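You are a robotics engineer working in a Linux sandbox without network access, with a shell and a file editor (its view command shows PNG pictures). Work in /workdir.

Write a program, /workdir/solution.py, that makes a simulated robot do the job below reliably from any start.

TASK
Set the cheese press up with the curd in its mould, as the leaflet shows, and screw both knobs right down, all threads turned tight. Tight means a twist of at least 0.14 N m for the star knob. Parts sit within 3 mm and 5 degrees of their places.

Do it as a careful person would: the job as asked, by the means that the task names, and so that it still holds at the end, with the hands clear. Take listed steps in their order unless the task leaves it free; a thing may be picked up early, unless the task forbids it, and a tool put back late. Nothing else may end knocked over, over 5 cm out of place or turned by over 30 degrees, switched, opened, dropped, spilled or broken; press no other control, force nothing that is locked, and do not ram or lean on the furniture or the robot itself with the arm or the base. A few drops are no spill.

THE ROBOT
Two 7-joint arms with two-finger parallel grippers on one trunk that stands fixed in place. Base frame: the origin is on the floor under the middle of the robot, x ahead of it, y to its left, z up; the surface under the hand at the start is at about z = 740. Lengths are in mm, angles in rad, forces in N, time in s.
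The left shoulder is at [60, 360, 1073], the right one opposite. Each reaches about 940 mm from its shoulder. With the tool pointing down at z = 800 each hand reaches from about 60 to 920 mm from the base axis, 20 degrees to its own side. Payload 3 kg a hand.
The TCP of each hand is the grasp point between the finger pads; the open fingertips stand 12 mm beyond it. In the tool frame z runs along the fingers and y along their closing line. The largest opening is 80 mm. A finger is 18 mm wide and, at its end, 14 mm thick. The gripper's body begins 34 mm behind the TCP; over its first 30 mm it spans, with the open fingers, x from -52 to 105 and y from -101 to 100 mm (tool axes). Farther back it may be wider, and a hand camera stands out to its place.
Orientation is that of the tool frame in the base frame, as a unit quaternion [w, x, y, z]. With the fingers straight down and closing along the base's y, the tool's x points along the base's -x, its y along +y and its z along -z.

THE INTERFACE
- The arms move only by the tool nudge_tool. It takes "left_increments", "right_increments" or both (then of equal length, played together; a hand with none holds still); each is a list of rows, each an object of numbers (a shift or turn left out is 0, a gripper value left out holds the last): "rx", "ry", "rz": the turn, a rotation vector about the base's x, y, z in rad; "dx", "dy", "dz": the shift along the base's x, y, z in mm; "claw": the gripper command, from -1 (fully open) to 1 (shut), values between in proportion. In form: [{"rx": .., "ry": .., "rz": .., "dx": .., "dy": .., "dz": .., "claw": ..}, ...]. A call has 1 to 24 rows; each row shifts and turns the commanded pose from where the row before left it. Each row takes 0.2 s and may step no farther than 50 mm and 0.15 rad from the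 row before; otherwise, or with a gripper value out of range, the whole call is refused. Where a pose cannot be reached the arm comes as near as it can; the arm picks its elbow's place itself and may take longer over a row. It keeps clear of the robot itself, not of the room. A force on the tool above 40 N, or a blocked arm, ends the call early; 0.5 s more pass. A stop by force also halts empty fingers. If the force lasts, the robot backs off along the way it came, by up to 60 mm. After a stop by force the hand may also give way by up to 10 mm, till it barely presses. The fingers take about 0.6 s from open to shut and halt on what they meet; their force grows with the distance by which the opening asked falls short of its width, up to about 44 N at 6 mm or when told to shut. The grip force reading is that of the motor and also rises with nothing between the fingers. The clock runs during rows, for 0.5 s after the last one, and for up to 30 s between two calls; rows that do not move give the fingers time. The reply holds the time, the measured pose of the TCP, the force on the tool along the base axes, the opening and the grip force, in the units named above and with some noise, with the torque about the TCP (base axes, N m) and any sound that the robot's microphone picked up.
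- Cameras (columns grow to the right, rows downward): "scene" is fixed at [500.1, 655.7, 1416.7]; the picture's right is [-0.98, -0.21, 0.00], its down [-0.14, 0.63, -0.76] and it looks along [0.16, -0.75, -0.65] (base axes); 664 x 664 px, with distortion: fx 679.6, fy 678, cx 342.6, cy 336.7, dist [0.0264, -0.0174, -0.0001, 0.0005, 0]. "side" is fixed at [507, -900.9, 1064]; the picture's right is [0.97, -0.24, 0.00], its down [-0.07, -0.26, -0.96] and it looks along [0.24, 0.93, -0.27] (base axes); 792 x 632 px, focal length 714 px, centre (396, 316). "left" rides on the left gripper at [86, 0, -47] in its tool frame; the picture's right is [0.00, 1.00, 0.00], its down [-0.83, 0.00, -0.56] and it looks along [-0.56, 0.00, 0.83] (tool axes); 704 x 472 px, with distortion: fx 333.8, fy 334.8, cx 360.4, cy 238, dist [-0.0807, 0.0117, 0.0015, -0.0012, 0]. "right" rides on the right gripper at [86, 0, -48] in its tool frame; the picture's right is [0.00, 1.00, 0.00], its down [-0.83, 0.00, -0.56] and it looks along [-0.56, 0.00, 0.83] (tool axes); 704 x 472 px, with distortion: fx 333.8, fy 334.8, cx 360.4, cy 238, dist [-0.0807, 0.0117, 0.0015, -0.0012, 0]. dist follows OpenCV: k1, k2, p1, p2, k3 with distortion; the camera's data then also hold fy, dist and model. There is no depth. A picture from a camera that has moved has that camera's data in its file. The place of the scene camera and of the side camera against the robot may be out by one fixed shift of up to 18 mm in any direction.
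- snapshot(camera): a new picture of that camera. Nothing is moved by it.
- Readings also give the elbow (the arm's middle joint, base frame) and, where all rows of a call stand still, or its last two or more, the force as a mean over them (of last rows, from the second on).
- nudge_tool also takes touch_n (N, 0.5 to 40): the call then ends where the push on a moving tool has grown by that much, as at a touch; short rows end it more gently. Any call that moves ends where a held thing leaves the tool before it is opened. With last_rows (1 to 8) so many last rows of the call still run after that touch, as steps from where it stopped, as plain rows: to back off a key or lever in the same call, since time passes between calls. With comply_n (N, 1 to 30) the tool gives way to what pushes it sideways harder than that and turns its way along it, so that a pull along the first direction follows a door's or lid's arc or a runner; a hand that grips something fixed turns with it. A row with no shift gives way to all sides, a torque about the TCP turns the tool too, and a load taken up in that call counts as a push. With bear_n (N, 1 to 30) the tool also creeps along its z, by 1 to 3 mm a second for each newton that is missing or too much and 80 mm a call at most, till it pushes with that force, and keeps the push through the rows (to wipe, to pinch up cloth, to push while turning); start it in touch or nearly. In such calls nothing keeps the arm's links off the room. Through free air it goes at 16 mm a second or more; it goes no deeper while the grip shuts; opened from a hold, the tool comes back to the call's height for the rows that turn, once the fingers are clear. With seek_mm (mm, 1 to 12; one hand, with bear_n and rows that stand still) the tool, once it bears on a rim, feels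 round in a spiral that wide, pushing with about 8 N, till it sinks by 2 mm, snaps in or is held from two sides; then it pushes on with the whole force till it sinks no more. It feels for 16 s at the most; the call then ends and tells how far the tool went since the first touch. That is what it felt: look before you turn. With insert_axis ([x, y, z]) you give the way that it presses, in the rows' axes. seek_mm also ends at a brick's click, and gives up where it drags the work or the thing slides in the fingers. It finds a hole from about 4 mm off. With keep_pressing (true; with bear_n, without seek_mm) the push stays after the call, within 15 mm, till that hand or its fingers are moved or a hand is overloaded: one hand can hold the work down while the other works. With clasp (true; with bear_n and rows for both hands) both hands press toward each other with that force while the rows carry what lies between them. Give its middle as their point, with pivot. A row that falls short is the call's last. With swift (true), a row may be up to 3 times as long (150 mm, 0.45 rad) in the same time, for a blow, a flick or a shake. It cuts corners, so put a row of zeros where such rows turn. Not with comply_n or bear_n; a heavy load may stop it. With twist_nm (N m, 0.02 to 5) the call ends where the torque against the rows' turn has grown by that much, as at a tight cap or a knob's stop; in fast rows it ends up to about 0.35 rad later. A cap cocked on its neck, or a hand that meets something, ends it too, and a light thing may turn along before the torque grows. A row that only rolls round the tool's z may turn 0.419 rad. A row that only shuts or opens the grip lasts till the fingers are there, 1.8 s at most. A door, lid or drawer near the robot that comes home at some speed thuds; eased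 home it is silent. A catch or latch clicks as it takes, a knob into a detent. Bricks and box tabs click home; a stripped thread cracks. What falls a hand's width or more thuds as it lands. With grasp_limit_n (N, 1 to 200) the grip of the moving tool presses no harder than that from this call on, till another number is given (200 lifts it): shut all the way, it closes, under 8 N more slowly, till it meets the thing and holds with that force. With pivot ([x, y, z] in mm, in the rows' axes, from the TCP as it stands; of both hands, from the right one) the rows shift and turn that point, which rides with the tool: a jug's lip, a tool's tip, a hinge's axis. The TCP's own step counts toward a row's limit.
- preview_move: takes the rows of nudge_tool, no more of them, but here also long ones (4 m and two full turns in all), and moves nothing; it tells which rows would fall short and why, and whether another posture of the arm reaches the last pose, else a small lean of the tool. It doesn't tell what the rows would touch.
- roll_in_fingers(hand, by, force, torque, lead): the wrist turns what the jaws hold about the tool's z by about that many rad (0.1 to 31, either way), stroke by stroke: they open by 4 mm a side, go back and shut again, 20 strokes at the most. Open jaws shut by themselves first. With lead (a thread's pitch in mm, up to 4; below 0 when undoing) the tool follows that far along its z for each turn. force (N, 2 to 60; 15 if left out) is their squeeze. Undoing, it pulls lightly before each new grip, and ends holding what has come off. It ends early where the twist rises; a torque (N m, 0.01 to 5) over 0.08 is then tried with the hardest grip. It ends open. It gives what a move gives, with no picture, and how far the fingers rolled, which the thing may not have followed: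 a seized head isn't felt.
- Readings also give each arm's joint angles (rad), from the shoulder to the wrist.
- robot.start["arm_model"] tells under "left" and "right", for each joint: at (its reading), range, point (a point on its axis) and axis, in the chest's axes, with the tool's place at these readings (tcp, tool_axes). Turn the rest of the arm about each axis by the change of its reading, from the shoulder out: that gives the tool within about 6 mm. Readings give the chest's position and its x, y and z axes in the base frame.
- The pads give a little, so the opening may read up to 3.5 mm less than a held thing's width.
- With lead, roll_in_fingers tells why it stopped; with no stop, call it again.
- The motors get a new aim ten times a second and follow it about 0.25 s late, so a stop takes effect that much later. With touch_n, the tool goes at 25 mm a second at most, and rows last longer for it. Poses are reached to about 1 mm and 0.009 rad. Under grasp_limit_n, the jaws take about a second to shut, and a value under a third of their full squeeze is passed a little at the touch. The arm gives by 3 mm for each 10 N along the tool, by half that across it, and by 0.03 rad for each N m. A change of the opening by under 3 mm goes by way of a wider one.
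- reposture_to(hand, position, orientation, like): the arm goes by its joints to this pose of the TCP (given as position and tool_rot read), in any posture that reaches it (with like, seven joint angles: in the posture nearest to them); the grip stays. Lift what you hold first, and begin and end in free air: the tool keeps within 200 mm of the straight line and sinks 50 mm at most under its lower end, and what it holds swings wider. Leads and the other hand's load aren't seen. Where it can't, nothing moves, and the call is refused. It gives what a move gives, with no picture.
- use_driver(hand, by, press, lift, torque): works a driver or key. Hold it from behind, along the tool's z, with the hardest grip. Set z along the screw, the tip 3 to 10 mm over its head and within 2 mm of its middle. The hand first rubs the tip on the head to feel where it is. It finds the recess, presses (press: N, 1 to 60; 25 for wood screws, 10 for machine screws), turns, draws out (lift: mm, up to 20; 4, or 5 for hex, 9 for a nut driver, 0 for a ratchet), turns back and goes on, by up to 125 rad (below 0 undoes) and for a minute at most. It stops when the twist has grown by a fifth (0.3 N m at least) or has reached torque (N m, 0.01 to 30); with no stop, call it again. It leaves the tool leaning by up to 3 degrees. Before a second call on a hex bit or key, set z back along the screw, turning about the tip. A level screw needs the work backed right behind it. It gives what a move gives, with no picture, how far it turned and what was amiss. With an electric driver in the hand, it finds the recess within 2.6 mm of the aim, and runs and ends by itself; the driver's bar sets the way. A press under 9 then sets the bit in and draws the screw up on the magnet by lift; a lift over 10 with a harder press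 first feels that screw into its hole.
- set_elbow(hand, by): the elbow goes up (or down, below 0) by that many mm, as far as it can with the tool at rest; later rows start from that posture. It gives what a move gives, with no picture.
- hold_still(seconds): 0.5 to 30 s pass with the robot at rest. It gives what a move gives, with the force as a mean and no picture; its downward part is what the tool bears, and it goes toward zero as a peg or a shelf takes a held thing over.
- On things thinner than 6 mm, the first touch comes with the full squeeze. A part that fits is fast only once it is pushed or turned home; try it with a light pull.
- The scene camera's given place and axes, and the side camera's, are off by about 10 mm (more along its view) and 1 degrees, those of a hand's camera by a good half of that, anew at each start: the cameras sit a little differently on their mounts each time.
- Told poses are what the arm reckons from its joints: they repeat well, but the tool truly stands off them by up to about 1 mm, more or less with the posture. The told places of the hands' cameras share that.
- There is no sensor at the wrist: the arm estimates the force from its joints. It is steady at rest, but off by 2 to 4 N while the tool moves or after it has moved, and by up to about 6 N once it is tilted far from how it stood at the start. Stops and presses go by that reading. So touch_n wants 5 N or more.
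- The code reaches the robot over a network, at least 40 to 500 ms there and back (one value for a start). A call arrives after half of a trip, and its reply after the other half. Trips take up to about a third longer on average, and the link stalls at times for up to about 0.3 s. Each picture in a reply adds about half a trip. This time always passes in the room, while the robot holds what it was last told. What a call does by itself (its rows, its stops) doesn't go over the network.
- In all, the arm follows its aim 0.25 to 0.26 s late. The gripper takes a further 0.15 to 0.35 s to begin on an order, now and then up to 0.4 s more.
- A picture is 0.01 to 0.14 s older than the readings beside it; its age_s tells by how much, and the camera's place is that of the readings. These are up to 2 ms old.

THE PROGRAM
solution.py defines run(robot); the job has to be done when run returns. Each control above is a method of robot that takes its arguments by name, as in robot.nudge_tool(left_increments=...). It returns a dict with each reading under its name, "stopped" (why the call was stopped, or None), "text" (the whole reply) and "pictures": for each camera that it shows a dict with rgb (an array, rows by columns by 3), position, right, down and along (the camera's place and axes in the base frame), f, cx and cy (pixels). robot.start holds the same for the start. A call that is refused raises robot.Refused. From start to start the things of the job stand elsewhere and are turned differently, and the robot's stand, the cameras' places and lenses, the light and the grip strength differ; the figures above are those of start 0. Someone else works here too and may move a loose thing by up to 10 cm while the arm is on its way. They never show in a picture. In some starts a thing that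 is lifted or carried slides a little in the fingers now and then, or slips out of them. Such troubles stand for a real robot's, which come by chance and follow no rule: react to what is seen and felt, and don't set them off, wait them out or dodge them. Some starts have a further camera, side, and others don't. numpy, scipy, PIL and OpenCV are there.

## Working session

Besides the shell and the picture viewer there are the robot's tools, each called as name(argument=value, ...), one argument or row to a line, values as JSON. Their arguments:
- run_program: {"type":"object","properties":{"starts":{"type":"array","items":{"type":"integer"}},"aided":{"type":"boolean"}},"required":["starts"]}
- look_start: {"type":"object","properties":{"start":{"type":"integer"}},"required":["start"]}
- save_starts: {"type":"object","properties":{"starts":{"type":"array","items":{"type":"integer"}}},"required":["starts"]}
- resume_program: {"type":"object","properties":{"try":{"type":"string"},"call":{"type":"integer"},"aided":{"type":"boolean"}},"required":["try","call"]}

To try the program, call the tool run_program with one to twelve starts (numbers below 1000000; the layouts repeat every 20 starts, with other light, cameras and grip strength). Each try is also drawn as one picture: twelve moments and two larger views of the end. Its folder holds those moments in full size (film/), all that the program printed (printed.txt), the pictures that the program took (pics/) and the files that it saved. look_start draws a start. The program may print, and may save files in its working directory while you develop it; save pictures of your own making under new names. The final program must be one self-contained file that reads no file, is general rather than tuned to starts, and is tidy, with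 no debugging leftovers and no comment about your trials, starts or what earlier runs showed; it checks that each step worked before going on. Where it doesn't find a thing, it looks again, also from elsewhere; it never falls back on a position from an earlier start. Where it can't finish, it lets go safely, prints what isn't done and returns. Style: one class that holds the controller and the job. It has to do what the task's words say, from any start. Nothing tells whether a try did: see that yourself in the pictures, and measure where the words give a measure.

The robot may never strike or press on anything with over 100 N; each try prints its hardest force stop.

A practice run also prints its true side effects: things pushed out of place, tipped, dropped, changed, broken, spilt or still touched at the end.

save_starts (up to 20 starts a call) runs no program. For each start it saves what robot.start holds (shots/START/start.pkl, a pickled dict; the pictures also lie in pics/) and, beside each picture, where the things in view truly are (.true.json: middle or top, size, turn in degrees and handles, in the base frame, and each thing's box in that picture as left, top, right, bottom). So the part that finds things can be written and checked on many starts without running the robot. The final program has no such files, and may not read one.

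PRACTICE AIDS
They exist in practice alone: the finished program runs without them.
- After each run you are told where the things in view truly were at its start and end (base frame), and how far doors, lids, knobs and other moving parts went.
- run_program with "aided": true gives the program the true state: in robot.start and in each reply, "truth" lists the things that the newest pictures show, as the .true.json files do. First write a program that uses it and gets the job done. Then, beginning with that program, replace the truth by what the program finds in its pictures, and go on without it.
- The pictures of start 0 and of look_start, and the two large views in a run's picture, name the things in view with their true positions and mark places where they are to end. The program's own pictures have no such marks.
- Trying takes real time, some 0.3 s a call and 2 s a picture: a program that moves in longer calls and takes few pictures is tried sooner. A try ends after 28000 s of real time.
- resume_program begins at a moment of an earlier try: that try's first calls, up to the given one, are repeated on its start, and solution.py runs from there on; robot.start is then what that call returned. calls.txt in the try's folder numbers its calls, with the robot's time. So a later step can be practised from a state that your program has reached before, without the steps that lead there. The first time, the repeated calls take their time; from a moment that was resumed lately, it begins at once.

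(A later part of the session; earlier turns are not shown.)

run_program(
  starts=[120,121,123,124,126,129,131,134,135,137,138,139],
)

```text
start 120: the program ran to its end; ended at 1637 s after 807 calls; force stops 0; side effects: none; picture: runs/026_start120/film.png
truly, at the start (base frame, mm): cheese press base middle [603.0, -18.0, 843.0], turned 90.0 degrees; whey tray middle [799.0, 290.0, 757.0], turned -92.0 degrees; cheese mould middle [858.0, 149.0, 780.0], turned 25.0 degrees; fresh curd middle [676.0, 321.0, 772.0], turned -92.0 degrees; cheese follower middle [568.0, 177.0, 754.0], turned -90.0 degrees; pusher block middle [797.0, 57.0, 757.0], turned -50.0 degrees; oak pressure bar middle [923.0, -324.0, 755.0], turned -175.0 degrees; red cross bar middle [785.0, -315.0, 754.0], turned -90.0 degrees; press spring middle [836.0, -440.0, 755.0], turned -116.0 degrees; brass collar middle [672.0, -203.0, 752.0], turned -93.0 degrees; press spring middle [565.0, -230.0, 755.0], turned 175.0 degrees; brass collar middle [718.0, -263.0, 752.0], turned 156.0 degrees; star knob middle [570.0, -176.0, 749.0], turned -163.0 degrees; star knob middle [611.0, -274.0, 750.0], turned 174.0 degrees; press spring board middle [750.0, -315.0, 750.0], turned -90.0 degrees; cheese mould board middle [748.0, 237.0, 744.0], turned -92.0 degrees
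truly, at the end (base frame, mm): cheese press base middle [603.0, -18.0, 843.0], turned 90.0 degrees; whey tray middle [613.0, -18.0, 773.0], turned 89.0 degrees; cheese mould middle [602.0, -19.0, 800.0], turned 4.0 degrees; fresh curd middle [601.0, -18.0, 792.0], turned -142.0 degrees; cheese follower middle [602.0, -19.0, 830.0], turned -89.0 degrees; pusher block middle [602.0, -20.0, 841.0], turned -29.0 degrees; oak pressure bar middle [603.0, -18.0, 868.0], turned 90.0 degrees; red cross bar middle [603.0, -18.0, 913.0], turned -90.0 degrees; press spring middle [603.0, 62.0, 892.0], turned 135.0 degrees; brass collar middle [604.0, -98.0, 923.0], turned 157.0 degrees; press spring middle [604.0, -97.0, 892.0], turned -145.0 degrees; brass collar middle [602.0, 62.0, 923.0], turned -112.0 degrees; star knob middle [604.0, -98.0, 939.0], turned -60.0 degrees; star knob middle [603.0, 62.0, 939.0], turned 130.0 degrees; orange t-shirt middle [670.0, 511.0, 751.0], its own corners (two of the hem, then the upper outer ends) [[790.0, 535.0, 753.0], [788.0, 470.0, 749.0], [702.0, 441.0, 749.0], [703.0, 584.0, 751.0]], the middle of its top edge [795.0, 514.0, 748.0], 27% lying open
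The press is set up and both knobs are tight.

start 121: the program ran to its end; ended at 1342 s after 755 calls; force stops 0; side effects: none; picture: runs/026_start121/film.png
truly, at the start (base frame, mm): cheese press base middle [783.0, 14.0, 843.0], turned -179.0 degrees; whey tray middle [771.0, 318.0, 757.0], turned -45.0 degrees; cheese mould middle [815.0, 181.0, 780.0], turned -93.0 degrees; fresh curd middle [571.0, 251.0, 764.0], turned 115.0 degrees; cheese follower middle [578.0, -47.0, 754.0], turned 118.0 degrees; pusher block middle [689.0, -111.0, 757.0], turned 110.0 degrees; oak pressure bar middle [850.0, -315.0, 757.0], turned -90.0 degrees; red cross bar middle [785.0, -315.0, 754.0], turned -90.0 degrees; press spring middle [645.0, -22.0, 755.0], turned -15.0 degrees; brass collar middle [928.0, -303.0, 744.0], turned 11.0 degrees; press spring middle [716.0, -344.0, 763.0], turned 10.0 degrees; brass collar middle [669.0, -398.0, 752.0], turned -95.0 degrees; star knob middle [594.0, -146.0, 749.0], turned -174.0 degrees; star knob middle [576.0, -319.0, 749.0], turned -135.0 degrees; press spring board middle [750.0, -315.0, 750.0], turned -90.0 degrees; cheese mould board middle [753.0, 254.0, 744.0], turned -93.0 degrees
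truly, at the end (base frame, mm): cheese press base middle [661.0, 3.0, 843.0], turned 176.0 degrees; whey tray middle [663.0, 15.0, 773.0], turned 177.0 degrees; cheese mould middle [662.0, 4.0, 800.0], turned -127.0 degrees; fresh curd middle [662.0, 4.0, 792.0], turned 155.0 degrees; cheese follower middle [661.0, 3.0, 830.0], turned 125.0 degrees; pusher block middle [662.0, 3.0, 841.0], turned 128.0 degrees; oak pressure bar middle [661.0, 3.0, 868.0], turned 176.0 degrees; red cross bar middle [660.0, 4.0, 913.0], turned -4.0 degrees; press spring middle [741.0, -1.0, 892.0], turned 21.0 degrees; brass collar middle [741.0, -1.0, 923.0], turned 17.0 degrees; press spring middle [582.0, 9.0, 892.0], turned 55.0 degrees; brass collar middle [582.0, 9.0, 923.0], turned -69.0 degrees; star knob middle [741.0, -2.0, 939.0], turned -44.0 degrees; star knob middle [581.0, 9.0, 939.0], turned -114.0 degrees; orange t-shirt middle [670.0, 511.0, 751.0], its own corners (two of the hem, then the upper outer ends) [[790.0, 535.0, 753.0], [788.0, 470.0, 749.0], [702.0, 441.0, 749.0], [703.0, 584.0, 751.0]], the middle of its top edge [795.0, 514.0, 748.0], 27% lying open
The press is set up and both knobs are tight.

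start 123: the program ran to its end; ended at 1660 s after 904 calls; force stops 0; side effects: none; picture: runs/026_start123/film.png
truly, at the start (base frame, mm): cheese press base middle [772.0, -96.0, 843.0], turned -89.0 degrees; whey tray middle [898.0, 260.0, 755.0], turned 102.0 degrees; cheese mould middle [766.0, 143.0, 780.0], turned -9.0 degrees; fresh curd middle [568.0, 304.0, 764.0], turned 74.0 degrees; cheese follower middle [587.0, 17.0, 754.0], turned -153.0 degrees; pusher block middle [604.0, 160.0, 762.0], turned -50.0 degrees; oak pressure bar middle [919.0, -434.0, 755.0], turned -147.0 degrees; red cross bar middle [785.0, -367.0, 754.0], turned -90.0 degrees; press spring middle [557.0, -328.0, 755.0], turned 67.0 degrees; brass collar middle [564.0, -281.0, 744.0], turned 110.0 degrees; press spring middle [553.0, -110.0, 755.0], turned 147.0 degrees; brass collar middle [697.0, -521.0, 744.0], turned -107.0 degrees; star knob middle [601.0, -214.0, 749.0], turned -147.0 degrees; star knob middle [635.0, -385.0, 757.0], turned -36.0 degrees; cheese mould board middle [746.0, 206.0, 744.0], turned -92.0 degrees; press spring board middle [750.0, -367.0, 750.0], turned -90.0 degrees
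truly, at the end (base frame, mm): cheese press base middle [771.0, -96.0, 843.0], turned -88.0 degrees; whey tray middle [761.0, -96.0, 773.0], turned -88.0 degrees; cheese mould middle [772.0, -96.0, 800.0], turned 3.0 degrees; fresh curd middle [772.0, -97.0, 792.0], turned 63.0 degrees; cheese follower middle [773.0, -96.0, 830.0], turned -141.0 degrees; pusher block middle [773.0, -97.0, 841.0], turned -117.0 degrees; oak pressure bar middle [772.0, -96.0, 868.0], turned -88.0 degrees; red cross bar middle [771.0, -96.0, 913.0], turned -88.0 degrees; press spring middle [774.0, -175.0, 892.0], turned 142.0 degrees; brass collar middle [769.0, -16.0, 923.0], turned -79.0 degrees; press spring middle [769.0, -16.0, 892.0], turned 124.0 degrees; brass collar middle [774.0, -176.0, 923.0], turned -45.0 degrees; star knob middle [769.0, -16.0, 939.0], turned 21.0 degrees; star knob middle [774.0, -176.0, 939.0], turned -18.0 degrees; orange t-shirt middle [670.0, 461.0, 751.0], its own corners (two of the hem, then the upper outer ends) [[790.0, 485.0, 753.0], [788.0, 420.0, 749.0], [702.0, 391.0, 749.0], [703.0, 534.0, 751.0]], the middle of its top edge [795.0, 464.0, 748.0], 27% lying open; press spring board middle [750.0, -367.0, 750.0], turned -90.0 degrees
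truly, parts that move: mailer front wall turns from 90 (shut) to 0 (open) degrees: 0 at the start, 0 to 0 on the way, 0 at the end; mailer right front ear turns from 90 (shut) to 0 (open) degrees: -0 at the start, -0 to -0 on the way, -0 at the end
Setback: the tray is not where it was
The press is set up and both knobs are tight.

start 124: the program ran to its end; ended at 1694 s after 987 calls; force stops 0; side effects: none; picture: runs/026_start124/film.png
truly, at the start (base frame, mm): cheese press base middle [651.0, -69.0, 843.0], turned -10.0 degrees; whey tray middle [900.0, 317.0, 754.0], turned 148.0 degrees; cheese mould middle [837.0, 171.0, 780.0], turned 157.0 degrees; fresh curd middle [678.0, 348.0, 772.0], turned -94.0 degrees; cheese follower middle [639.0, 72.0, 754.0], turned -138.0 degrees; pusher block middle [877.0, -45.0, 757.0], turned -46.0 degrees; oak pressure bar middle [738.0, -497.0, 754.0], turned -102.0 degrees; red cross bar middle [566.0, -393.0, 746.0], turned -77.0 degrees; press spring middle [844.0, -402.0, 763.0], turned -107.0 degrees; brass collar middle [846.0, -251.0, 752.0], turned -76.0 degrees; press spring middle [668.0, -226.0, 763.0], turned -116.0 degrees; brass collar middle [592.0, -193.0, 744.0], turned -180.0 degrees; star knob middle [570.0, -255.0, 749.0], turned -176.0 degrees; star knob middle [781.0, -349.0, 757.0], turned 122.0 degrees; press spring board middle [750.0, -315.0, 750.0], turned -90.0 degrees; cheese mould board middle [747.0, 261.0, 744.0], turned -94.0 degrees
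truly, at the end (base frame, mm): cheese press base middle [663.0, 31.0, 843.0], turned 14.0 degrees; whey tray middle [666.0, 21.0, 773.0], turned 14.0 degrees; cheese mould middle [663.0, 32.0, 800.0], turned 154.0 degrees; fresh curd middle [663.0, 32.0, 792.0], turned -111.0 degrees; cheese follower middle [664.0, 31.0, 830.0], turned -124.0 degrees; pusher block middle [664.0, 32.0, 841.0], turned -150.0 degrees; oak pressure bar middle [664.0, 31.0, 868.0], turned -165.0 degrees; red cross bar middle [664.0, 31.0, 913.0], turned 14.0 degrees; press spring middle [741.0, 50.0, 892.0], turned -63.0 degrees; brass collar middle [741.0, 51.0, 923.0], turned -71.0 degrees; press spring middle [586.0, 12.0, 892.0], turned -61.0 degrees; brass collar middle [586.0, 11.0, 923.0], turned -165.0 degrees; star knob middle [586.0, 12.0, 939.0], turned -176.0 degrees; star knob middle [741.0, 51.0, 939.0], turned -75.0 degrees; orange t-shirt middle [671.0, 511.0, 751.0], its own corners (two of the hem, then the upper outer ends) [[790.0, 535.0, 753.0], [788.0, 469.0, 749.0], [702.0, 441.0, 749.0], [703.0, 584.0, 751.0]], the middle of its top edge [796.0, 514.0, 748.0], 27% lying open
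Setback: the left arm was stopped: stopped in row 15 (left hand): the held thing left the tool; the commanded pose is now the measured one
Setback: the mould is not where it was
The press is set up and both knobs are tight.

start 126: the program ran to its end; ended at 1622 s after 921 calls; force stops 0; side effects: none; picture: runs/026_start126/film.png
truly, at the start (base frame, mm): cheese press base middle [765.0, -90.0, 843.0], turned -90.0 degrees; whey tray middle [837.0, 251.0, 757.0], turned 6.0 degrees; cheese mould middle [866.0, 96.0, 778.0], turned -102.0 degrees; fresh curd middle [682.0, 296.0, 772.0], turned -94.0 degrees; cheese follower middle [623.0, -5.0, 754.0], turned -76.0 degrees; pusher block middle [878.0, -136.0, 757.0], turned -143.0 degrees; oak pressure bar middle [917.0, -403.0, 755.0], turned -24.0 degrees; red cross bar middle [747.0, -447.0, 754.0], turned -87.0 degrees; press spring middle [831.0, -497.0, 755.0], turned 178.0 degrees; brass collar middle [591.0, -266.0, 744.0], turned -1.0 degrees; press spring middle [593.0, -346.0, 755.0], turned -176.0 degrees; brass collar middle [648.0, -580.0, 744.0], turned 52.0 degrees; star knob middle [650.0, -266.0, 757.0], turned 84.0 degrees; star knob middle [622.0, -495.0, 749.0], turned 13.0 degrees; press spring board middle [759.0, -342.0, 750.0], turned -91.0 degrees; cheese mould board middle [752.0, 210.0, 744.0], turned -94.0 degrees
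truly, at the end (base frame, mm): cheese press base middle [659.0, -88.0, 843.0], turned -146.0 degrees; whey tray middle [652.0, -78.0, 773.0], turned -146.0 degrees; cheese mould middle [658.0, -87.0, 800.0], turned 22.0 degrees; fresh curd middle [658.0, -87.0, 792.0], turned -159.0 degrees; cheese follower middle [658.0, -88.0, 830.0], turned -112.0 degrees; pusher block middle [657.0, -87.0, 841.0], turned -10.0 degrees; oak pressure bar middle [659.0, -87.0, 868.0], turned -146.0 degrees; red cross bar middle [659.0, -87.0, 913.0], turned 34.0 degrees; press spring middle [592.0, -132.0, 892.0], turned 62.0 degrees; brass collar middle [724.0, -43.0, 923.0], turned -8.0 degrees; press spring middle [725.0, -43.0, 892.0], turned -112.0 degrees; brass collar middle [592.0, -133.0, 923.0], turned 96.0 degrees; star knob middle [725.0, -43.0, 939.0], turned 64.0 degrees; star knob middle [592.0, -133.0, 939.0], turned -6.0 degrees; orange t-shirt middle [671.0, 461.0, 751.0], its own corners (two of the hem, then the upper outer ends) [[790.0, 485.0, 753.0], [788.0, 419.0, 749.0], [702.0, 391.0, 749.0], [703.0, 534.0, 751.0]], the middle of its top edge [796.0, 464.0, 748.0], 27% lying open; press spring board middle [759.0, -342.0, 750.0], turned -91.0 degrees
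Setback: the curd is not where it was
The press is set up and both knobs are tight.

start 129: the program ran to its end; ended at 1566 s after 915 calls; force stops 0; side effects: none; picture: runs/026_start129/film.png
truly, at the start (base frame, mm): cheese press base middle [696.0, -60.0, 843.0], turned -74.0 degrees; whey tray middle [888.0, 328.0, 755.0], turned -167.0 degrees; cheese mould middle [797.0, 188.0, 780.0], turned 121.0 degrees; fresh curd middle [675.0, 327.0, 772.0], turned -90.0 degrees; cheese follower middle [572.0, 134.0, 754.0], turned -84.0 degrees; pusher block middle [792.0, 103.0, 762.0], turned 115.0 degrees; oak pressure bar middle [831.0, -206.0, 757.0], turned 90.0 degrees; red cross bar middle [785.0, -315.0, 754.0], turned -90.0 degrees; press spring middle [882.0, -181.0, 755.0], turned 58.0 degrees; brass collar middle [819.0, -473.0, 744.0], turned -111.0 degrees; press spring middle [751.0, -324.0, 763.0], turned 77.0 degrees; brass collar middle [565.0, -293.0, 744.0], turned 24.0 degrees; star knob middle [634.0, -302.0, 757.0], turned -69.0 degrees; star knob middle [604.0, -375.0, 750.0], turned -120.0 degrees; cheese mould board middle [750.0, 245.0, 744.0], turned -90.0 degrees; press spring board middle [750.0, -315.0, 750.0], turned -90.0 degrees
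truly, at the end (base frame, mm): cheese press base middle [696.0, -60.0, 843.0], turned -74.0 degrees; whey tray middle [685.0, -64.0, 773.0], turned -74.0 degrees; cheese mould middle [696.0, -61.0, 800.0], turned 97.0 degrees; fresh curd middle [695.0, -61.0, 792.0], turned -124.0 degrees; cheese follower middle [695.0, -61.0, 830.0], turned -99.0 degrees; pusher block middle [696.0, -61.0, 841.0], turned 1.0 degrees; oak pressure bar middle [696.0, -60.0, 868.0], turned 106.0 degrees; red cross bar middle [695.0, -60.0, 913.0], turned -74.0 degrees; press spring middle [673.0, 16.0, 892.0], turned 134.0 degrees; brass collar middle [718.0, -137.0, 923.0], turned 126.0 degrees; press spring middle [719.0, -137.0, 892.0], turned 130.0 degrees; brass collar middle [673.0, 16.0, 923.0], turned 60.0 degrees; star knob middle [673.0, 16.0, 939.0], turned -54.0 degrees; star knob middle [718.0, -137.0, 939.0], turned -134.0 degrees; orange t-shirt middle [671.0, 511.0, 751.0], its own corners (two of the hem, then the upper outer ends) [[790.0, 535.0, 753.0], [788.0, 469.0, 749.0], [702.0, 441.0, 749.0], [703.0, 584.0, 751.0]], the middle of its top edge [796.0, 514.0, 748.0], 27% lying open
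Setback: the tray is not where it was
Setback: the right arm was stopped: stopped in row 4 (right hand): the held thing left the tool; the commanded pose is now the measured one
Setback: the oak bar is not where it was
The press is set up and both knobs are tight.

start 131: the program ran to its end; ended at 1547 s after 864 calls; force stops 0; side effects: none; picture: runs/026_start131/film.png
truly, at the start (base frame, mm): cheese press base middle [785.0, -83.0, 843.0], turned 97.0 degrees; whey tray middle [906.0, 281.0, 754.0], turned 74.0 degrees; cheese mould middle [843.0, 117.0, 780.0], turned 24.0 degrees; fresh curd middle [675.0, 277.0, 772.0], turned -90.0 degrees; cheese follower middle [608.0, 156.0, 759.0], turned 144.0 degrees; pusher block middle [618.0, -177.0, 757.0], turned 144.0 degrees; oak pressure bar middle [670.0, -526.0, 749.0], turned -3.0 degrees; red cross bar middle [785.0, -365.0, 754.0], turned -90.0 degrees; press spring middle [859.0, -227.0, 755.0], turned -160.0 degrees; brass collar middle [820.0, -492.0, 744.0], turned 117.0 degrees; press spring middle [672.0, -232.0, 755.0], turned 114.0 degrees; brass collar middle [926.0, -346.0, 744.0], turned 85.0 degrees; star knob middle [566.0, -289.0, 749.0], turned -70.0 degrees; star knob middle [643.0, -374.0, 757.0], turned 145.0 degrees; cheese mould board middle [750.0, 195.0, 744.0], turned -90.0 degrees; orange t-shirt middle [670.0, 461.0, 751.0], its own corners (two of the hem, then the upper outer ends) [[790.0, 485.0, 753.0], [788.0, 420.0, 749.0], [702.0, 391.0, 749.0], [703.0, 534.0, 751.0]], the middle of its top edge [795.0, 464.0, 748.0], 27% lying open
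truly, at the end (base frame, mm): cheese press base middle [784.0, -83.0, 843.0], turned 98.0 degrees; whey tray middle [794.0, -81.0, 773.0], turned 98.0 degrees; cheese mould middle [784.0, -83.0, 800.0], turned -179.0 degrees; fresh curd middle [783.0, -84.0, 792.0], turned -72.0 degrees; cheese follower middle [783.0, -84.0, 830.0], turned 42.0 degrees; pusher block middle [783.0, -83.0, 841.0], turned -109.0 degrees; oak pressure bar middle [784.0, -82.0, 868.0], turned -82.0 degrees; red cross bar middle [785.0, -82.0, 913.0], turned -82.0 degrees; press spring middle [795.0, -162.0, 892.0], turned 67.0 degrees; brass collar middle [774.0, -4.0, 923.0], turned -175.0 degrees; press spring middle [773.0, -5.0, 892.0], turned -77.0 degrees; brass collar middle [795.0, -162.0, 923.0], turned -177.0 degrees; star knob middle [773.0, -4.0, 939.0], turned 108.0 degrees; star knob middle [794.0, -163.0, 939.0], turned -162.0 degrees; orange t-shirt middle [670.0, 461.0, 751.0], its own corners (two of the hem, then the upper outer ends) [[790.0, 485.0, 753.0], [788.0, 420.0, 749.0], [702.0, 391.0, 749.0], [703.0, 534.0, 751.0]], the middle of its top edge [795.0, 464.0, 748.0], 27% lying open; press spring board middle [750.0, -365.0, 750.0], turned -90.0 degrees
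The press is set up and both knobs are tight.

start 134: the program ran to its end; ended at 2077 s after 1036 calls; force stops 0; side effects: none; picture: runs/026_start134/film.png
truly, at the start (base frame, mm): cheese press base middle [767.0, 158.0, 843.0], turned -93.0 degrees; whey tray middle [835.0, 508.0, 757.0], turned 87.0 degrees; cheese mould middle [809.0, 339.0, 780.0], turned -68.0 degrees; fresh curd middle [649.0, 522.0, 772.0], turned -85.0 degrees; cheese follower middle [584.0, 234.0, 754.0], turned -33.0 degrees; pusher block middle [615.0, 142.0, 757.0], turned 122.0 degrees; oak pressure bar middle [887.0, -175.0, 756.0], turned 81.0 degrees; red cross bar middle [563.0, 8.0, 746.0], turned -74.0 degrees; press spring middle [819.0, -118.0, 763.0], turned 167.0 degrees; brass collar middle [877.0, 59.0, 744.0], turned -143.0 degrees; press spring middle [656.0, -29.0, 763.0], turned 19.0 degrees; brass collar middle [665.0, -274.0, 744.0], turned 125.0 degrees; star knob middle [622.0, -130.0, 757.0], turned 2.0 degrees; star knob middle [794.0, -190.0, 757.0], turned -158.0 degrees; press spring board middle [750.0, -115.0, 750.0], turned -90.0 degrees; cheese mould board middle [730.0, 447.0, 744.0], turned -85.0 degrees
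truly, at the end (base frame, mm): cheese press base middle [734.0, 214.0, 843.0], turned 167.0 degrees; whey tray middle [736.0, 224.0, 773.0], turned 168.0 degrees; cheese mould middle [733.0, 213.0, 800.0], turned -114.0 degrees; fresh curd middle [733.0, 213.0, 792.0], turned -91.0 degrees; cheese follower middle [733.0, 213.0, 830.0], turned 3.0 degrees; pusher block middle [733.0, 212.0, 841.0], turned -128.0 degrees; oak pressure bar middle [734.0, 214.0, 868.0], turned 167.0 degrees; red cross bar middle [734.0, 214.0, 913.0], turned -12.0 degrees; press spring middle [656.0, 231.0, 892.0], turned -136.0 degrees; brass collar middle [812.0, 197.0, 923.0], turned -35.0 degrees; press spring middle [812.0, 196.0, 892.0], turned -75.0 degrees; brass collar middle [656.0, 232.0, 923.0], turned -28.0 degrees; star knob middle [812.0, 197.0, 939.0], turned 177.0 degrees; star knob middle [656.0, 231.0, 939.0], turned -52.0 degrees; orange t-shirt middle [671.0, 711.0, 751.0], its own corners (two of the hem, then the upper outer ends) [[790.0, 735.0, 753.0], [788.0, 669.0, 749.0], [702.0, 641.0, 749.0], [703.0, 784.0, 751.0]], the middle of its top edge [796.0, 714.0, 748.0], 27% lying open; cheese mould board middle [730.0, 464.0, 744.0], turned -89.0 degrees
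Setback: the pusher is not where it was
Setback: the base was not where it had been
Setback: the mould is not where it was
Setback: the curd is not where it was
The press is set up and both knobs are tight.

start 135: the program ran to its end; ended at 531 s after 256 calls; force stops 0; side effects: none; picture: runs/026_start135/film.png
truly, at the start (base frame, mm): cheese press base middle [686.0, 75.0, 843.0], turned 7.0 degrees; whey tray middle [800.0, 386.0, 757.0], turned -92.0 degrees; cheese mould middle [839.0, 233.0, 780.0], turned 126.0 degrees; fresh curd middle [677.0, 417.0, 772.0], turned -92.0 degrees; cheese follower middle [598.0, 226.0, 758.0], turned 26.0 degrees; pusher block middle [599.0, 464.0, 757.0], turned 113.0 degrees; oak pressure bar middle [688.0, -420.0, 749.0], turned 21.0 degrees; red cross bar middle [845.0, -222.0, 754.0], turned -174.0 degrees; press spring middle [783.0, -112.0, 763.0], turned -5.0 degrees; brass collar middle [585.0, -117.0, 744.0], turned -155.0 degrees; press spring middle [873.0, 33.0, 755.0], turned 57.0 degrees; brass collar middle [819.0, -107.0, 752.0], turned -5.0 degrees; star knob middle [695.0, -74.0, 749.0], turned -146.0 degrees; star knob middle [610.0, -240.0, 750.0], turned -22.0 degrees; cheese mould board middle [750.0, 333.0, 744.0], turned -92.0 degrees; press spring board middle [750.0, -215.0, 750.0], turned -90.0 degrees
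truly, at the end (base frame, mm): cheese press base middle [664.0, 233.0, 849.0], turned -21.0 degrees; whey tray middle [835.0, 411.0, 757.0], turned -88.0 degrees; cheese mould middle [884.0, 261.0, 780.0], turned 130.0 degrees; fresh curd middle [710.0, 433.0, 772.0], turned -87.0 degrees; cheese follower middle [575.0, 339.0, 754.0], turned 39.0 degrees; pusher block middle [599.0, 464.0, 757.0], turned 113.0 degrees; oak pressure bar middle [688.0, -420.0, 749.0], turned 21.0 degrees; red cross bar middle [845.0, -222.0, 754.0], turned -174.0 degrees; press spring middle [783.0, -112.0, 763.0], turned -5.0 degrees; brass collar middle [585.0, -117.0, 744.0], turned -155.0 degrees; press spring middle [873.0, 33.0, 755.0], turned 57.0 degrees; brass collar middle [819.0, -107.0, 752.0], turned -5.0 degrees; star knob middle [695.0, -74.0, 749.0], turned -146.0 degrees; star knob middle [610.0, -240.0, 750.0], turned -22.0 degrees; orange t-shirt middle [671.0, 611.0, 751.0], its own corners (two of the hem, then the upper outer ends) [[790.0, 635.0, 753.0], [788.0, 569.0, 749.0], [702.0, 541.0, 749.0], [703.0, 684.0, 751.0]], the middle of its top edge [796.0, 614.0, 748.0], 27% lying open
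Setback: the follower is not where it was
Setback: the tray is not where it was
Setback: the tray is not where it was
Setback: the tray is not where it was
Setback: the tray is not where it was
Not done: fit the tray, fit the mould, fit the curd, fit the follower, fit the pusher, fit the oak bar, fit the spring, fit the spring, fit the red bar, fit the collar, fit the collar, fit the knob, fit the knob, screw a knob down, screw a knob down

start 137: the program ran to its end; ended at 1274 s after 421 calls; force stops 0; side effects: none; picture: runs/026_start137/film.png
truly, at the start (base frame, mm): cheese press base middle [765.0, -40.0, 843.0], turned -88.0 degrees; whey tray middle [729.0, 202.0, 757.0], turned 119.0 degrees; cheese mould middle [874.0, 136.0, 778.0], turned 89.0 degrees; fresh curd middle [575.0, 270.0, 764.0], turned -123.0 degrees; cheese follower middle [596.0, 60.0, 754.0], turned 39.0 degrees; pusher block middle [877.0, 32.0, 757.0], turned 166.0 degrees; oak pressure bar middle [905.0, -349.0, 755.0], turned 147.0 degrees; red cross bar middle [785.0, -315.0, 754.0], turned -90.0 degrees; press spring middle [557.0, -381.0, 755.0], turned -62.0 degrees; brass collar middle [788.0, -181.0, 744.0], turned -5.0 degrees; press spring middle [581.0, -425.0, 755.0], turned -176.0 degrees; brass collar middle [625.0, -191.0, 749.0], turned -71.0 degrees; star knob middle [561.0, -272.0, 749.0], turned -140.0 degrees; star knob middle [665.0, -310.0, 757.0], turned 44.0 degrees; cheese mould board middle [750.0, 245.0, 744.0], turned -90.0 degrees; press spring board middle [750.0, -315.0, 750.0], turned -90.0 degrees
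truly, at the end (base frame, mm): cheese press base middle [692.0, -67.0, 843.0], turned -138.0 degrees; whey tray middle [685.0, -59.0, 773.0], turned -139.0 degrees; cheese mould middle [692.0, -68.0, 800.0], turned -72.0 degrees; fresh curd middle [693.0, -67.0, 792.0], turned -161.0 degrees; cheese follower middle [691.0, -68.0, 830.0], turned -110.0 degrees; pusher block middle [877.0, 32.0, 757.0], turned 166.0 degrees; oak pressure bar middle [905.0, -349.0, 755.0], turned 147.0 degrees; red cross bar middle [785.0, -315.0, 754.0], turned -90.0 degrees; press spring middle [557.0, -381.0, 755.0], turned -62.0 degrees; brass collar middle [730.0, -459.0, 744.0], turned -176.0 degrees; press spring middle [581.0, -425.0, 755.0], turned -176.0 degrees; brass collar middle [625.0, -191.0, 749.0], turned -71.0 degrees; star knob middle [561.0, -272.0, 749.0], turned -140.0 degrees; star knob middle [665.0, -310.0, 757.0], turned 44.0 degrees; orange t-shirt middle [671.0, 511.0, 751.0], its own corners (two of the hem, then the upper outer ends) [[790.0, 535.0, 753.0], [788.0, 469.0, 749.0], [702.0, 441.0, 749.0], [703.0, 584.0, 751.0]], the middle of its top edge [796.0, 514.0, 748.0], 27% lying open
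on the row's line, as far along as the tool got
Setback: the left hand did not get through: stopped in row 9 (left hand): the force on the tool changed by as much as was asked; the commanded pose now lies on the row's line, as far along as the tool got
Setback: the left hand did not get through: stopped in row 10 (left hand): the force on the tool changed by as much as was asked; the commanded pose now lies on the row's line, as far along as the tool got
Setback: the left hand did not get through: stopped in row 9 (left hand): the force on the tool changed by as much as was asked; the commanded pose now lies on the row's line, as far along as the tool got
Setback: the left hand did not get through: stopped in row 10 (left hand): the force on the tool changed by as much as was asked; the commanded pose now lies on the row's line, as far along as the tool got
Setback: the left hand did not get through: stopped in row 10 (left hand): the force on the tool changed by as much as was asked; the commanded pose now lies on the row's line, as far along as the tool got
Setback: the left hand did not get through: stopped in row 10 (left hand): the force on the tool changed by as much as was asked; the commanded pose now lies on the row's line, as far along as the tool got
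Setback: the left hand did not get through: stopped in row 10 (left hand): the force on the tool changed by as much as was asked; the commanded pose now lies on the row's line, as far along as the tool got
Setback: the left hand did not get through: stopped in row 10 (left hand): the force on the tool changed by as much as was asked; the commanded pose now lies on the row's line, as far along as the tool got
Setback: the left hand did not get through: stopped in row 10 (left hand): the force on the tool changed by as much as was asked; the commanded pose now lies on the row's line, as far along as the tool got
Setback: the left hand did not get through: stopped in row 10 (left hand): the force on the tool changed by as much as was asked; the commanded pose now lies on the row's line, as far along as the tool got
Setback: the left hand did not get through: stopped in row 9 (left hand): the force on the tool changed by as much as was asked; the commanded pose now lies on the row's line, as far along as the tool got
Not done: fit the pusher, fit the oak bar, fit the spring, fit the spring, fit the red bar, fit the collar, fit the collar, fit the knob, fit the knob, screw a knob down, screw a knob down

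start 138: the program ran to its end; ended at 1766 s after 871 calls; force stops 0; side effects: none; picture: runs/026_start138/film.png
truly, at the start (base frame, mm): cheese press base middle [680.0, -106.0, 843.0], turned 167.0 degrees; whey tray middle [846.0, 229.0, 757.0], turned 87.0 degrees; cheese mould middle [734.0, 45.0, 780.0], turned -54.0 degrees; fresh curd middle [680.0, 222.0, 772.0], turned -90.0 degrees; cheese follower middle [601.0, 100.0, 754.0], turned -110.0 degrees; pusher block middle [629.0, -256.0, 757.0], turned -109.0 degrees; oak pressure bar middle [889.0, -510.0, 756.0], turned -111.0 degrees; red cross bar middle [669.0, -574.0, 746.0], turned -178.0 degrees; press spring middle [787.0, -518.0, 763.0], turned -177.0 degrees; brass collar middle [671.0, -421.0, 752.0], turned 116.0 degrees; press spring middle [884.0, -205.0, 755.0], turned 95.0 degrees; brass collar middle [648.0, -469.0, 752.0], turned -126.0 degrees; star knob middle [568.0, -256.0, 749.0], turned 18.0 degrees; star knob middle [565.0, -352.0, 749.0], turned 166.0 degrees; press spring board middle [757.0, -413.0, 750.0], turned -92.0 degrees
truly, at the end (base frame, mm): cheese press base middle [680.0, -106.0, 843.0], turned 167.0 degrees; whey tray middle [682.0, -95.0, 773.0], turned 167.0 degrees; cheese mould middle [680.0, -106.0, 800.0], turned -97.0 degrees; fresh curd middle [680.0, -107.0, 792.0], turned 117.0 degrees; cheese follower middle [681.0, -106.0, 830.0], turned -134.0 degrees; pusher block middle [680.0, -106.0, 841.0], turned -138.0 degrees; oak pressure bar middle [680.0, -106.0, 868.0], turned -13.0 degrees; red cross bar middle [680.0, -106.0, 913.0], turned 166.0 degrees; press spring middle [602.0, -87.0, 892.0], turned -101.0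 degrees; brass collar middle [757.0, -124.0, 923.0], turned 132.0 degrees; press spring middle [758.0, -125.0, 892.0], turned 142.0 degrees; brass collar middle [602.0, -87.0, 923.0], turned -90.0 degrees; star knob middle [758.0, -124.0, 939.0], turned 46.0 degrees; star knob middle [602.0, -87.0, 939.0], turned 176.0 degrees; orange t-shirt middle [670.0, 411.0, 751.0], its own corners (two of the hem, then the upper outer ends) [[790.0, 435.0, 753.0], [788.0, 370.0, 749.0], [702.0, 341.0, 749.0], [703.0, 484.0, 751.0]], the middle of its top edge [795.0, 414.0, 748.0], 27% lying open; press spring board middle [757.0, -413.0, 750.0], turned -92.0 degrees
Setback: the pusher is not where it was
The press is set up and both knobs are tight.

start 139: the program ran to its end; ended at 1354 s after 836 calls; force stops 0; side effects: none; picture: runs/026_start139/film.png
truly, at the start (base frame, mm): cheese press base middle [759.0, 12.0, 843.0], turned 64.0 degrees; whey tray middle [914.0, 300.0, 754.0], turned 91.0 degrees; cheese mould middle [701.0, 202.0, 780.0], turned 47.0 degrees; fresh curd middle [675.0, 377.0, 772.0], turned -90.0 degrees; cheese follower middle [598.0, 282.0, 758.0], turned -4.0 degrees; pusher block middle [590.0, 63.0, 757.0], turned -76.0 degrees; oak pressure bar middle [893.0, -350.0, 754.0], turned 91.0 degrees; red cross bar middle [785.0, -265.0, 754.0], turned -90.0 degrees; press spring middle [611.0, -101.0, 755.0], turned 111.0 degrees; brass collar middle [675.0, -247.0, 752.0], turned -90.0 degrees; press spring middle [737.0, -423.0, 755.0], turned -173.0 degrees; brass collar middle [604.0, -377.0, 744.0], turned 8.0 degrees; star knob middle [570.0, -152.0, 749.0], turned -149.0 degrees; star knob middle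 [570.0, -285.0, 749.0], turned -109.0 degrees; press spring board middle [750.0, -265.0, 750.0], turned -90.0 degrees; cheese mould board middle [750.0, 295.0, 744.0], turned -90.0 degrees
truly, at the end (base frame, mm): cheese press base middle [759.0, 12.0, 843.0], turned 64.0 degrees; whey tray middle [769.0, 7.0, 773.0], turned 62.0 degrees; cheese mould middle [759.0, 12.0, 800.0], turned 71.0 degrees; fresh curd middle [759.0, 12.0, 792.0], turned 124.0 degrees; cheese follower middle [758.0, 13.0, 830.0], turned -161.0 degrees; pusher block middle [759.0, 13.0, 841.0], turned 158.0 degrees; oak pressure bar middle [759.0, 11.0, 868.0], turned 64.0 degrees; red cross bar middle [759.0, 12.0, 913.0], turned -116.0 degrees; press spring middle [725.0, -59.0, 892.0], turned 135.0 degrees; brass collar middle [794.0, 84.0, 923.0], turned 144.0 degrees; press spring middle [794.0, 84.0, 892.0], turned 91.0 degrees; brass collar middle [724.0, -60.0, 923.0], turned 22.0 degrees; star knob middle [724.0, -60.0, 939.0], turned -126.0 degrees; star knob middle [794.0, 84.0, 939.0], turned 114.0 degrees; orange t-shirt middle [670.0, 561.0, 751.0], its own corners (two of the hem, then the upper outer ends) [[790.0, 585.0, 753.0], [788.0, 520.0, 749.0], [702.0, 491.0, 749.0], [703.0, 634.0, 751.0]], the middle of its top edge [795.0, 564.0, 748.0], 27% lying open
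Setback: the fingers missed the collar
Setback: the collar is not where it was
The press is set up and both knobs are tight.
```

```bash
cd /workdir; grep -v "settle\|sure" runs/026_start135/log.txt | sed -n 17,100p | cut -c1-230
```

```text
[37]     knob [695.1 -73.9 740. ] h4.8 t0.4 0.71 0.37
[37]     knob [ 610.  -239.7  740.7] h7.7 t0.5 0.65 0.36
[37]     left [-5.87 -0.69  0.51][ 0.4  0.3 -1.1]
[37]     right [-7.24  0.12  4.91][ 0.  -0.1 -0.4]
[37] == ('tray', 0) held=False t=49.8 cpu=38
[37]   gather
[37]     plan_clearing None
[37]     plan_tow left 80.0 cost 0.1 [-47.69  46.21  -0.04][ 0. -0. 26.]
[37]   tow
[46]     fit_standing base n1 0.74 [-0.21  0.05 -0.03][-0.   0.  -0.1]
[46]     fit_rod_tops 0.75 [-0.4   0.32  0.31][-0. -0.  0.]
[46]     fit_rod_tops 0.75 [-0.63  0.24  0.26][-0. -0.  0.]
[48]     shut w 7.4 g 40.3
[52]   short left [-3.4 -0.5 -8.2][-0.6  0.7 -0. ] goal [709.  165.5 996.4] stretch [581.33] roll [0.39] q [0.25, 0.41, 0.059, 1.747, -0.082, 0.89, 0.405]
[54]     fit_standing base n1 0.28 [ 0.07 -0.49 -0.62][ 0.   0.  -0.6]
[54]     fit_standing base n1 0.39 [ 9.01 -3.85  0.08][0.  0.  3.4]
[54] == ('tray', 0) held=False t=109.1 cpu=63
[54]   gather
[54]     plan_clearing None
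[54]     plan_tow None
[54]     plan_clearing follower left [ 670.  -160.   747.7] h0.0 t0.0
[60] PRINT Setback: the follower is not where it was
[60] == ('tray', 0) held=False t=142.3 cpu=89
[60]   gather
[60]     plan_clearing None
[60]     plan_tow left -80.0 cost 0.0 [ 3.21 27.83  0.  ][  0.   0. -10.]
[60]   tow
[66]     fit_standing base n1 0.39 [-0.02  0.84  1.02][-0.  -0.   0.4]
[66]     fit_standing base n1 0.42 [5.31 4.65 1.39][-0.  -0.   0.3]
[66]     fit_rod_tops 0.44 [ 0.17  0.16 -0.24][ 0. -0. -0.]
[66]     fit_rod_tops 0.46 [ 0.27  0.63 -0.32][ 0. -0. -0.]
[68]     shut w 7.4 g 40.2
[71]   short left [ 1.3  3.4 -2.5][-1.6  1.   0.5] goal [577.8 108.3 989.5] stretch [502.11] roll [-0.12] q [0.232, 0.178, 0.222, 2.073, -0.054, 0.892, -0.117]
[73]     fit_standing base n1 0.41 [-0.93  3.29  1.34][ 0.1 -0.  -1.8]
[73]     fit_standing base n1 0.44 [0.03 0.22 0.74][ 0.1 -0.1 -0.1]
[73] == ('tray', 0) held=False t=178.7 cpu=107
[73]   gather
[73]     plan_clearing None
[73]     plan_tow left -80.0 cost 0.0 [19.86 88.76  0.  ][  0.    0.  -36.9]
[73]   tow
[79]     fit_standing base n1 0.43 [0.56 0.85 1.97][ 0. -0. -0.]
[79]     fit_standing base n1 0.46 [2.78 1.2  0.6 ][ 0.1 -0.1 -0.2]
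[79]     fit_rod_tops 0.28 [-0.12 -0.19 -0.26][ 0. -0.  0.]
[79]     fit_rod_tops 0.27 [ 0.18  0.5  -0.09][ 0.  0. -0.]
[81]     shut w 7.4 g 39.2
[85]   short left [ 1.3 -1.3 -3.8][-0.3  0.4  0. ] goal [591.4 255.8 993.4] stretch [470.16] roll [-0.54] q [0.058, 0.084, 0.14, 2.187, -0.023, 0.871, -0.536]
[87]     fit_standing base n1 0.31 [ 0.62 -0.54  0.18][0.  0.  0.4]
[87]     fit_standing base n1 0.58 [-5.21 -2.86  2.3 ][-0.  -0.  -8.6]
[87] == ('tray', 0) held=False t=209.9 cpu=115
[87]     plan_move tray left cost 8.1 lean -0 open 17 spot [670.  60. 740.] h-120.0 t0.0
[93]     fit_standing tray n1 0.17 [-0.12  0.04  0.03][-0.1 -0.1  0.3]
[93] PRINT Setback: the tray is not where it was
[93] == ('tray', 0) held=False t=222.0 cpu=118
[93]   search tray
[110]     fit_standing tray n4 0.77 [-0.01  0.    0.01][-0.   0.  -0.3]
[110]     fit_standing tray n4 0.28 [ 0.11  0.03 -0.09][ 0.1 -0.1  0.1]
[110]     detect_anyhow tray n4 [846.2 412.1 748. ] h-87.6 t0.2 0.77 0.76; [844.6 389.2 739.4] h-107.0 t0.2 0.28 0.61
[118]     fit_standing tray n2 0.76 [-0.  0.  0.][ 0.  -0.   0.1]
[118]     fit_standing tray n2 0.76 [0. 0. 0.][0.  0.  0.1]
[118]     fit_standing tray n2 0.22 [ 0.18 -0.19  0.49][-0.1  0.2 -0.1]
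[118]     fit_standing tray n2 0.18 [ 0.14 -0.07 -0.12][ 0.1 -0.1 -0.2]
[118]     fit_standing tray n2 0.22 [-0.01  0.18 -0.01][ 0.   0.  -0.1]
[118]     fit_standing tray n2 0.20 [0.1  0.   0.02][-0.   0.2  0. ]
[118]     fit_standing tray n2 0.17 [0.08 0.33 0.05][-0.1 -0.1  0.1]
[118]     fit_standing tray n2 0.19 [ 0.13  0.11 -0.11][ 0.1 -0.2  0. ]
[118]     fit_standing tray n2 0.17 [-0.11 -0.21 -0.02][0.1 0.1 0. ]
[118]     detect_anyhow tray n2 [845.9 412.4 748.8] h-87.6 t0.3 0.76 0.75; [846.9 390.9 739.8] h-109.6 t0.1 0.22 0.69
[118]     confirm tray [845.9 412.4 748.8] h-87.6 t0.3 0.76 0.75
[118] == ('tray', 0) held=False t=259.4 cpu=131
[118]     plan_move tray left cost 8.2 lean -0 open 17 spot [610. 100. 740.] h-90.0 t0.0
[124]     fit_standing tray n1 0.46 [-0.02  0.04  0.04][-0.   0.  -0.2]
[124]     fit_standing tray n1 0.46 [ 0. -0.  0.][ 0.  0. -0.]
[124] == ('tray', 0) held=False t=278.0 cpu=134
[124]     plan_move tray left cost 8.7 lean 10 open 17 spot [650.  80. 740.] h60.0 t0.0
[127]   reposture left [-0.36  0.98  0.38  1.21 -0.46  0.99 -2.48] -> [-0.12  0.94  0.01  1.22 -0.1   0.95 -2.64] want [-0.11  0.94  0.    1.22 -0.09  0.94 -2.64] dt 1.4 [-0.11 -0.23 -0.16]
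[131]     fit_standing tray n1 0.81 [0.   0.   0.01][ 0. -0. -0.]
[131]     fit_standing tray n1 0.81 [-0. -0.  0.][ 0. -0. -0.]
[131] == ('tray', 0) held=False t=292.8 cpu=138
[131]     plan_move tray left cost 8.1 lean -0 open 17 spot [590. 100. 740.] h-90.0 t0.0
[137]     fit_standing tray n1 0.80 [-0.   -0.    0.01][-0.   0.  -0.1]
[137]     fit_standing tray n1 0.80 [0. 0. 0.][ 0.  0. -0.]
[140]     fit_standing tray n2 0.41 [ 0.02  0.07 -0.01][ 0.1 -0.  -0.2]
[140] PRINT Setback: the tray is not where it was
[140] == ('tray', 0) held=False t=310.1 cpu=143
```

```bash
cd /workdir && grep -v "settle\|sure" runs/026_start137/log.txt | awk '/pusher., 0/{f=1} f' | head -64 | cut -c1-300
```

```text
[255] == ('pusher', 0) held=False t=482.8 cpu=67
[255]     plan_move pusher left cost inf lean -30 open 55.6 spot None
[255]     plan_tow right 80.0 cost 0.0 [-57.02 -24.21   0.  ][  0.    0.  -22.5]
[255]   tow
[261]     fit_standing base n1 0.70 [ 0.14 -0.1  -0.04][-0.1  0.1 -0.2]
[261]     fit_rod_tops 0.75 [0.21 0.53 0.31][0. 0. 0.]
[261]     fit_rod_tops 0.75 [0.05 0.43 0.26][0. 0. 0.]
[263]     shut w 7.3 g 29.8
[266]   short right [-3.4 -5.2 -7.7][-0.8  0.7  0.1] goal [ 682.7 -134.   995.4] stretch [585.08] roll [0.17] q [0.367, 0.407, -0.024, 1.73, 0.003, 1.005, 0.162]
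[268]     fit_standing base n1 0.35 [-1.02  3.51  0.36][-0.  0. -1.]
[268]     fit_standing base n1 0.71 [ 9.98 -0.78 -0.74][-0.1  0.  -3.4]
[268] == ('pusher', 0) held=False t=511.6 cpu=73
[268]     plan_move pusher left cost inf lean -30 open 55.6 spot None
[268]     plan_tow right 80.0 cost 0.0 [-19.36   2.31   0.  ][ 0.   0.  -7.9]
[268]   tow
[274]     fit_standing base n1 0.75 [ 0.05  0.27 -0.1 ][-0.1 -0.   0. ]
[274]     fit_rod_tops 0.72 [-0.12  0.23  0.2 ][ 0. -0. -0.]
[274]     fit_rod_tops 0.72 [-0.09  0.42  0.2 ][ 0.  0. -0.]
[276]     shut w 7.3 g 29.9
[281]     fit_standing base n1 0.73 [ 3.03 -0.58 -0.16][-0.1  0.  -1.4]
[281] == ('pusher', 0) held=False t=534.2 cpu=78
[281]     plan_move pusher left cost inf lean -30 open 55.6 spot None
[281]     plan_tow right 80.0 cost 0.0 [-22.44  -3.68   0.  ][ 0.   0.  -6.7]
[281]   tow
[287]     fit_standing base n1 0.75 [-0.1  -0.03  0.05][-0.1  0.  -0. ]
[287]     fit_rod_tops 0.73 [0.16 0.32 0.02][-0. -0. -0.]
[287]     fit_rod_tops 0.74 [0.08 0.32 0.01][-0. -0. -0.]
[289]     shut w 7.3 g 30.2
[292]   short right [-3.3 -4.8 -6. ][-0.3  0.9  0. ] goal [ 630.3 -118.3  992.3] stretch [541.7] roll [0.06] q [0.368, 0.283, 0.03, 1.92, -0.009, 0.935, 0.061]
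[294]     fit_standing base n1 0.50 [3.07 4.62 0.61][-0.  -0.   0.5]
[294]     fit_standing base n1 0.73 [ 3.14 -2.28 -0.67][-0.   0.  -2.6]
[294] == ('pusher', 0) held=False t=556.7 cpu=84
[294]     plan_move pusher left cost inf lean -30 open 55.6 spot None
[294]     plan_tow right -80.0 cost 0.1 [  6.8  -10.51   0.  ][ 0.   0.  -5.4]
[294]   tow
[300]     fit_standing base n1 0.73 [-0.18  0.28  0.25][-0.  -0.   0.1]
[300]     fit_rod_tops 0.75 [-0.22  0.02  0.14][ 0. -0.  0.]
[300]     fit_rod_tops 0.75 [-0.36  0.38  0.29][-0. -0.  0.]
[302]     shut w 7.3 g 29.8
[305]   short right [-0.8 -2.7 -0.5][ 0. -0.  0.] goal [752.  -13.9 988.5] stretch [674.23] roll [0.27] q [0.454, 0.747, 0.017, 1.199, -0.044, 1.091, 0.271]
[307]     fit_standing base n1 0.75 [0.78 3.16 0.15][-0.   0.  -0.4]
[307] == ('pusher', 0) held=False t=580.4 cpu=89
[307]     plan_move pusher left cost 14.4 lean 36 open 55.6 spot [650.  80. 740.] h0.0 t0.0
[314]   reposture left [ 0.17  1.09  0.34  1.04 -0.56  0.45 -2.82] -> [ 0.37  1.04  0.02  1.07 -0.07  0.39 -3.06] want [ 0.38  1.05  0.    1.07 -0.05  0.39 -3.07] dt 1.4 [0.02 0.57 0.22]
[316]   ! nudge_tool stopped in row 10 (left hand): the force on the tool changed by as much as was asked; the commanded pose now lies on the row's line, as far along as the tool got [] [876.8, 32.9, 857.8] F [2.8, -2.3, 1.6] w 55.9
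[316] PRINT Setback: the left hand did not get through: stopped in row 10 (left hand): the force on the tool changed by as much as was asked; the commanded pose now lies on the row's line, as far along as the tool got
[316] == ('pusher', 0) held=False t=608.7 cpu=91
[316]     plan_move pusher left cost 20.4 lean 36 open 55.6 spot [650.  80. 740.] h0.0 t0.0
[320]   ! nudge_tool stopped in row 10 (left hand): the force on the tool changed by as much as was asked; the commanded pose now lies on the row's line, as far along as the tool got [] [875.9, 33.0, 859.8] F [0.5, 0.2, 0.1] w 55.9
[320] PRINT Setback: the left hand did not get through: stopped in row 10 (left hand): the force on the tool changed by as much as was asked; the commanded pose now lies on the row's line, as far along as the tool got
[320] == ('pusher', 0) held=False t=616.5 cpu=92
[320]     plan_move pusher left cost 26.4 lean 36 open 55.6 spot [650.  80. 740.] h0.0 t0.0
[320]     plan_tow None
[324]   ! nudge_tool stopped in row 10 (left hand): the force on the tool changed by as much as was asked; the commanded pose now lies on the row's line, as far along as the tool got [] [876.5, 32.9, 860.5] F [-0.1, -0.7, -1.0] w 55.9
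[324] PRINT Setback: the left hand did not get through: stopped in row 10 (left hand): the force on the tool changed by as much as was asked; the commanded pose now lies on the row's line, as far along as the tool got
[324] == ('pusher', 0) held=False t=643.3 cpu=113
[324]     plan_move pusher left cost 32.4 lean 36 open 55.6 spot [650.  80. 740.] h0.0 t0.0
[324]     plan_tow None
[328]   ! nudge_tool stopped in row 10 (left hand): the force on the tool changed by as much as was asked; the commanded pose now lies on the row's line, as far along as the tool got [] [876.2, 32.8, 859.0] F [2.5, -0.6, 2.3] w 55.9
[328] PRINT Setback: the left hand did not get through: stopped in row 10 (left hand): the force on the tool changed by as much as was asked; the commanded pose now lies on the row's line, as far along as the tool got
[328] == ('pusher', 0) held=False t=670.6 cpu=133
[328]     plan_move pusher left cost 38.4 lean 36 open 55.6 spot [650.  80. 740.] h0.0 t0.0
[328]     plan_tow None
[332]   ! nudge_tool stopped in row 10 (left hand): the force on the tool changed by as much as was asked; the commanded pose now lies on the row's line, as far along as the tool got [] [876.7, 32.2, 859.4] F [1.2, 1.6, 1.0] w 55.9
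```

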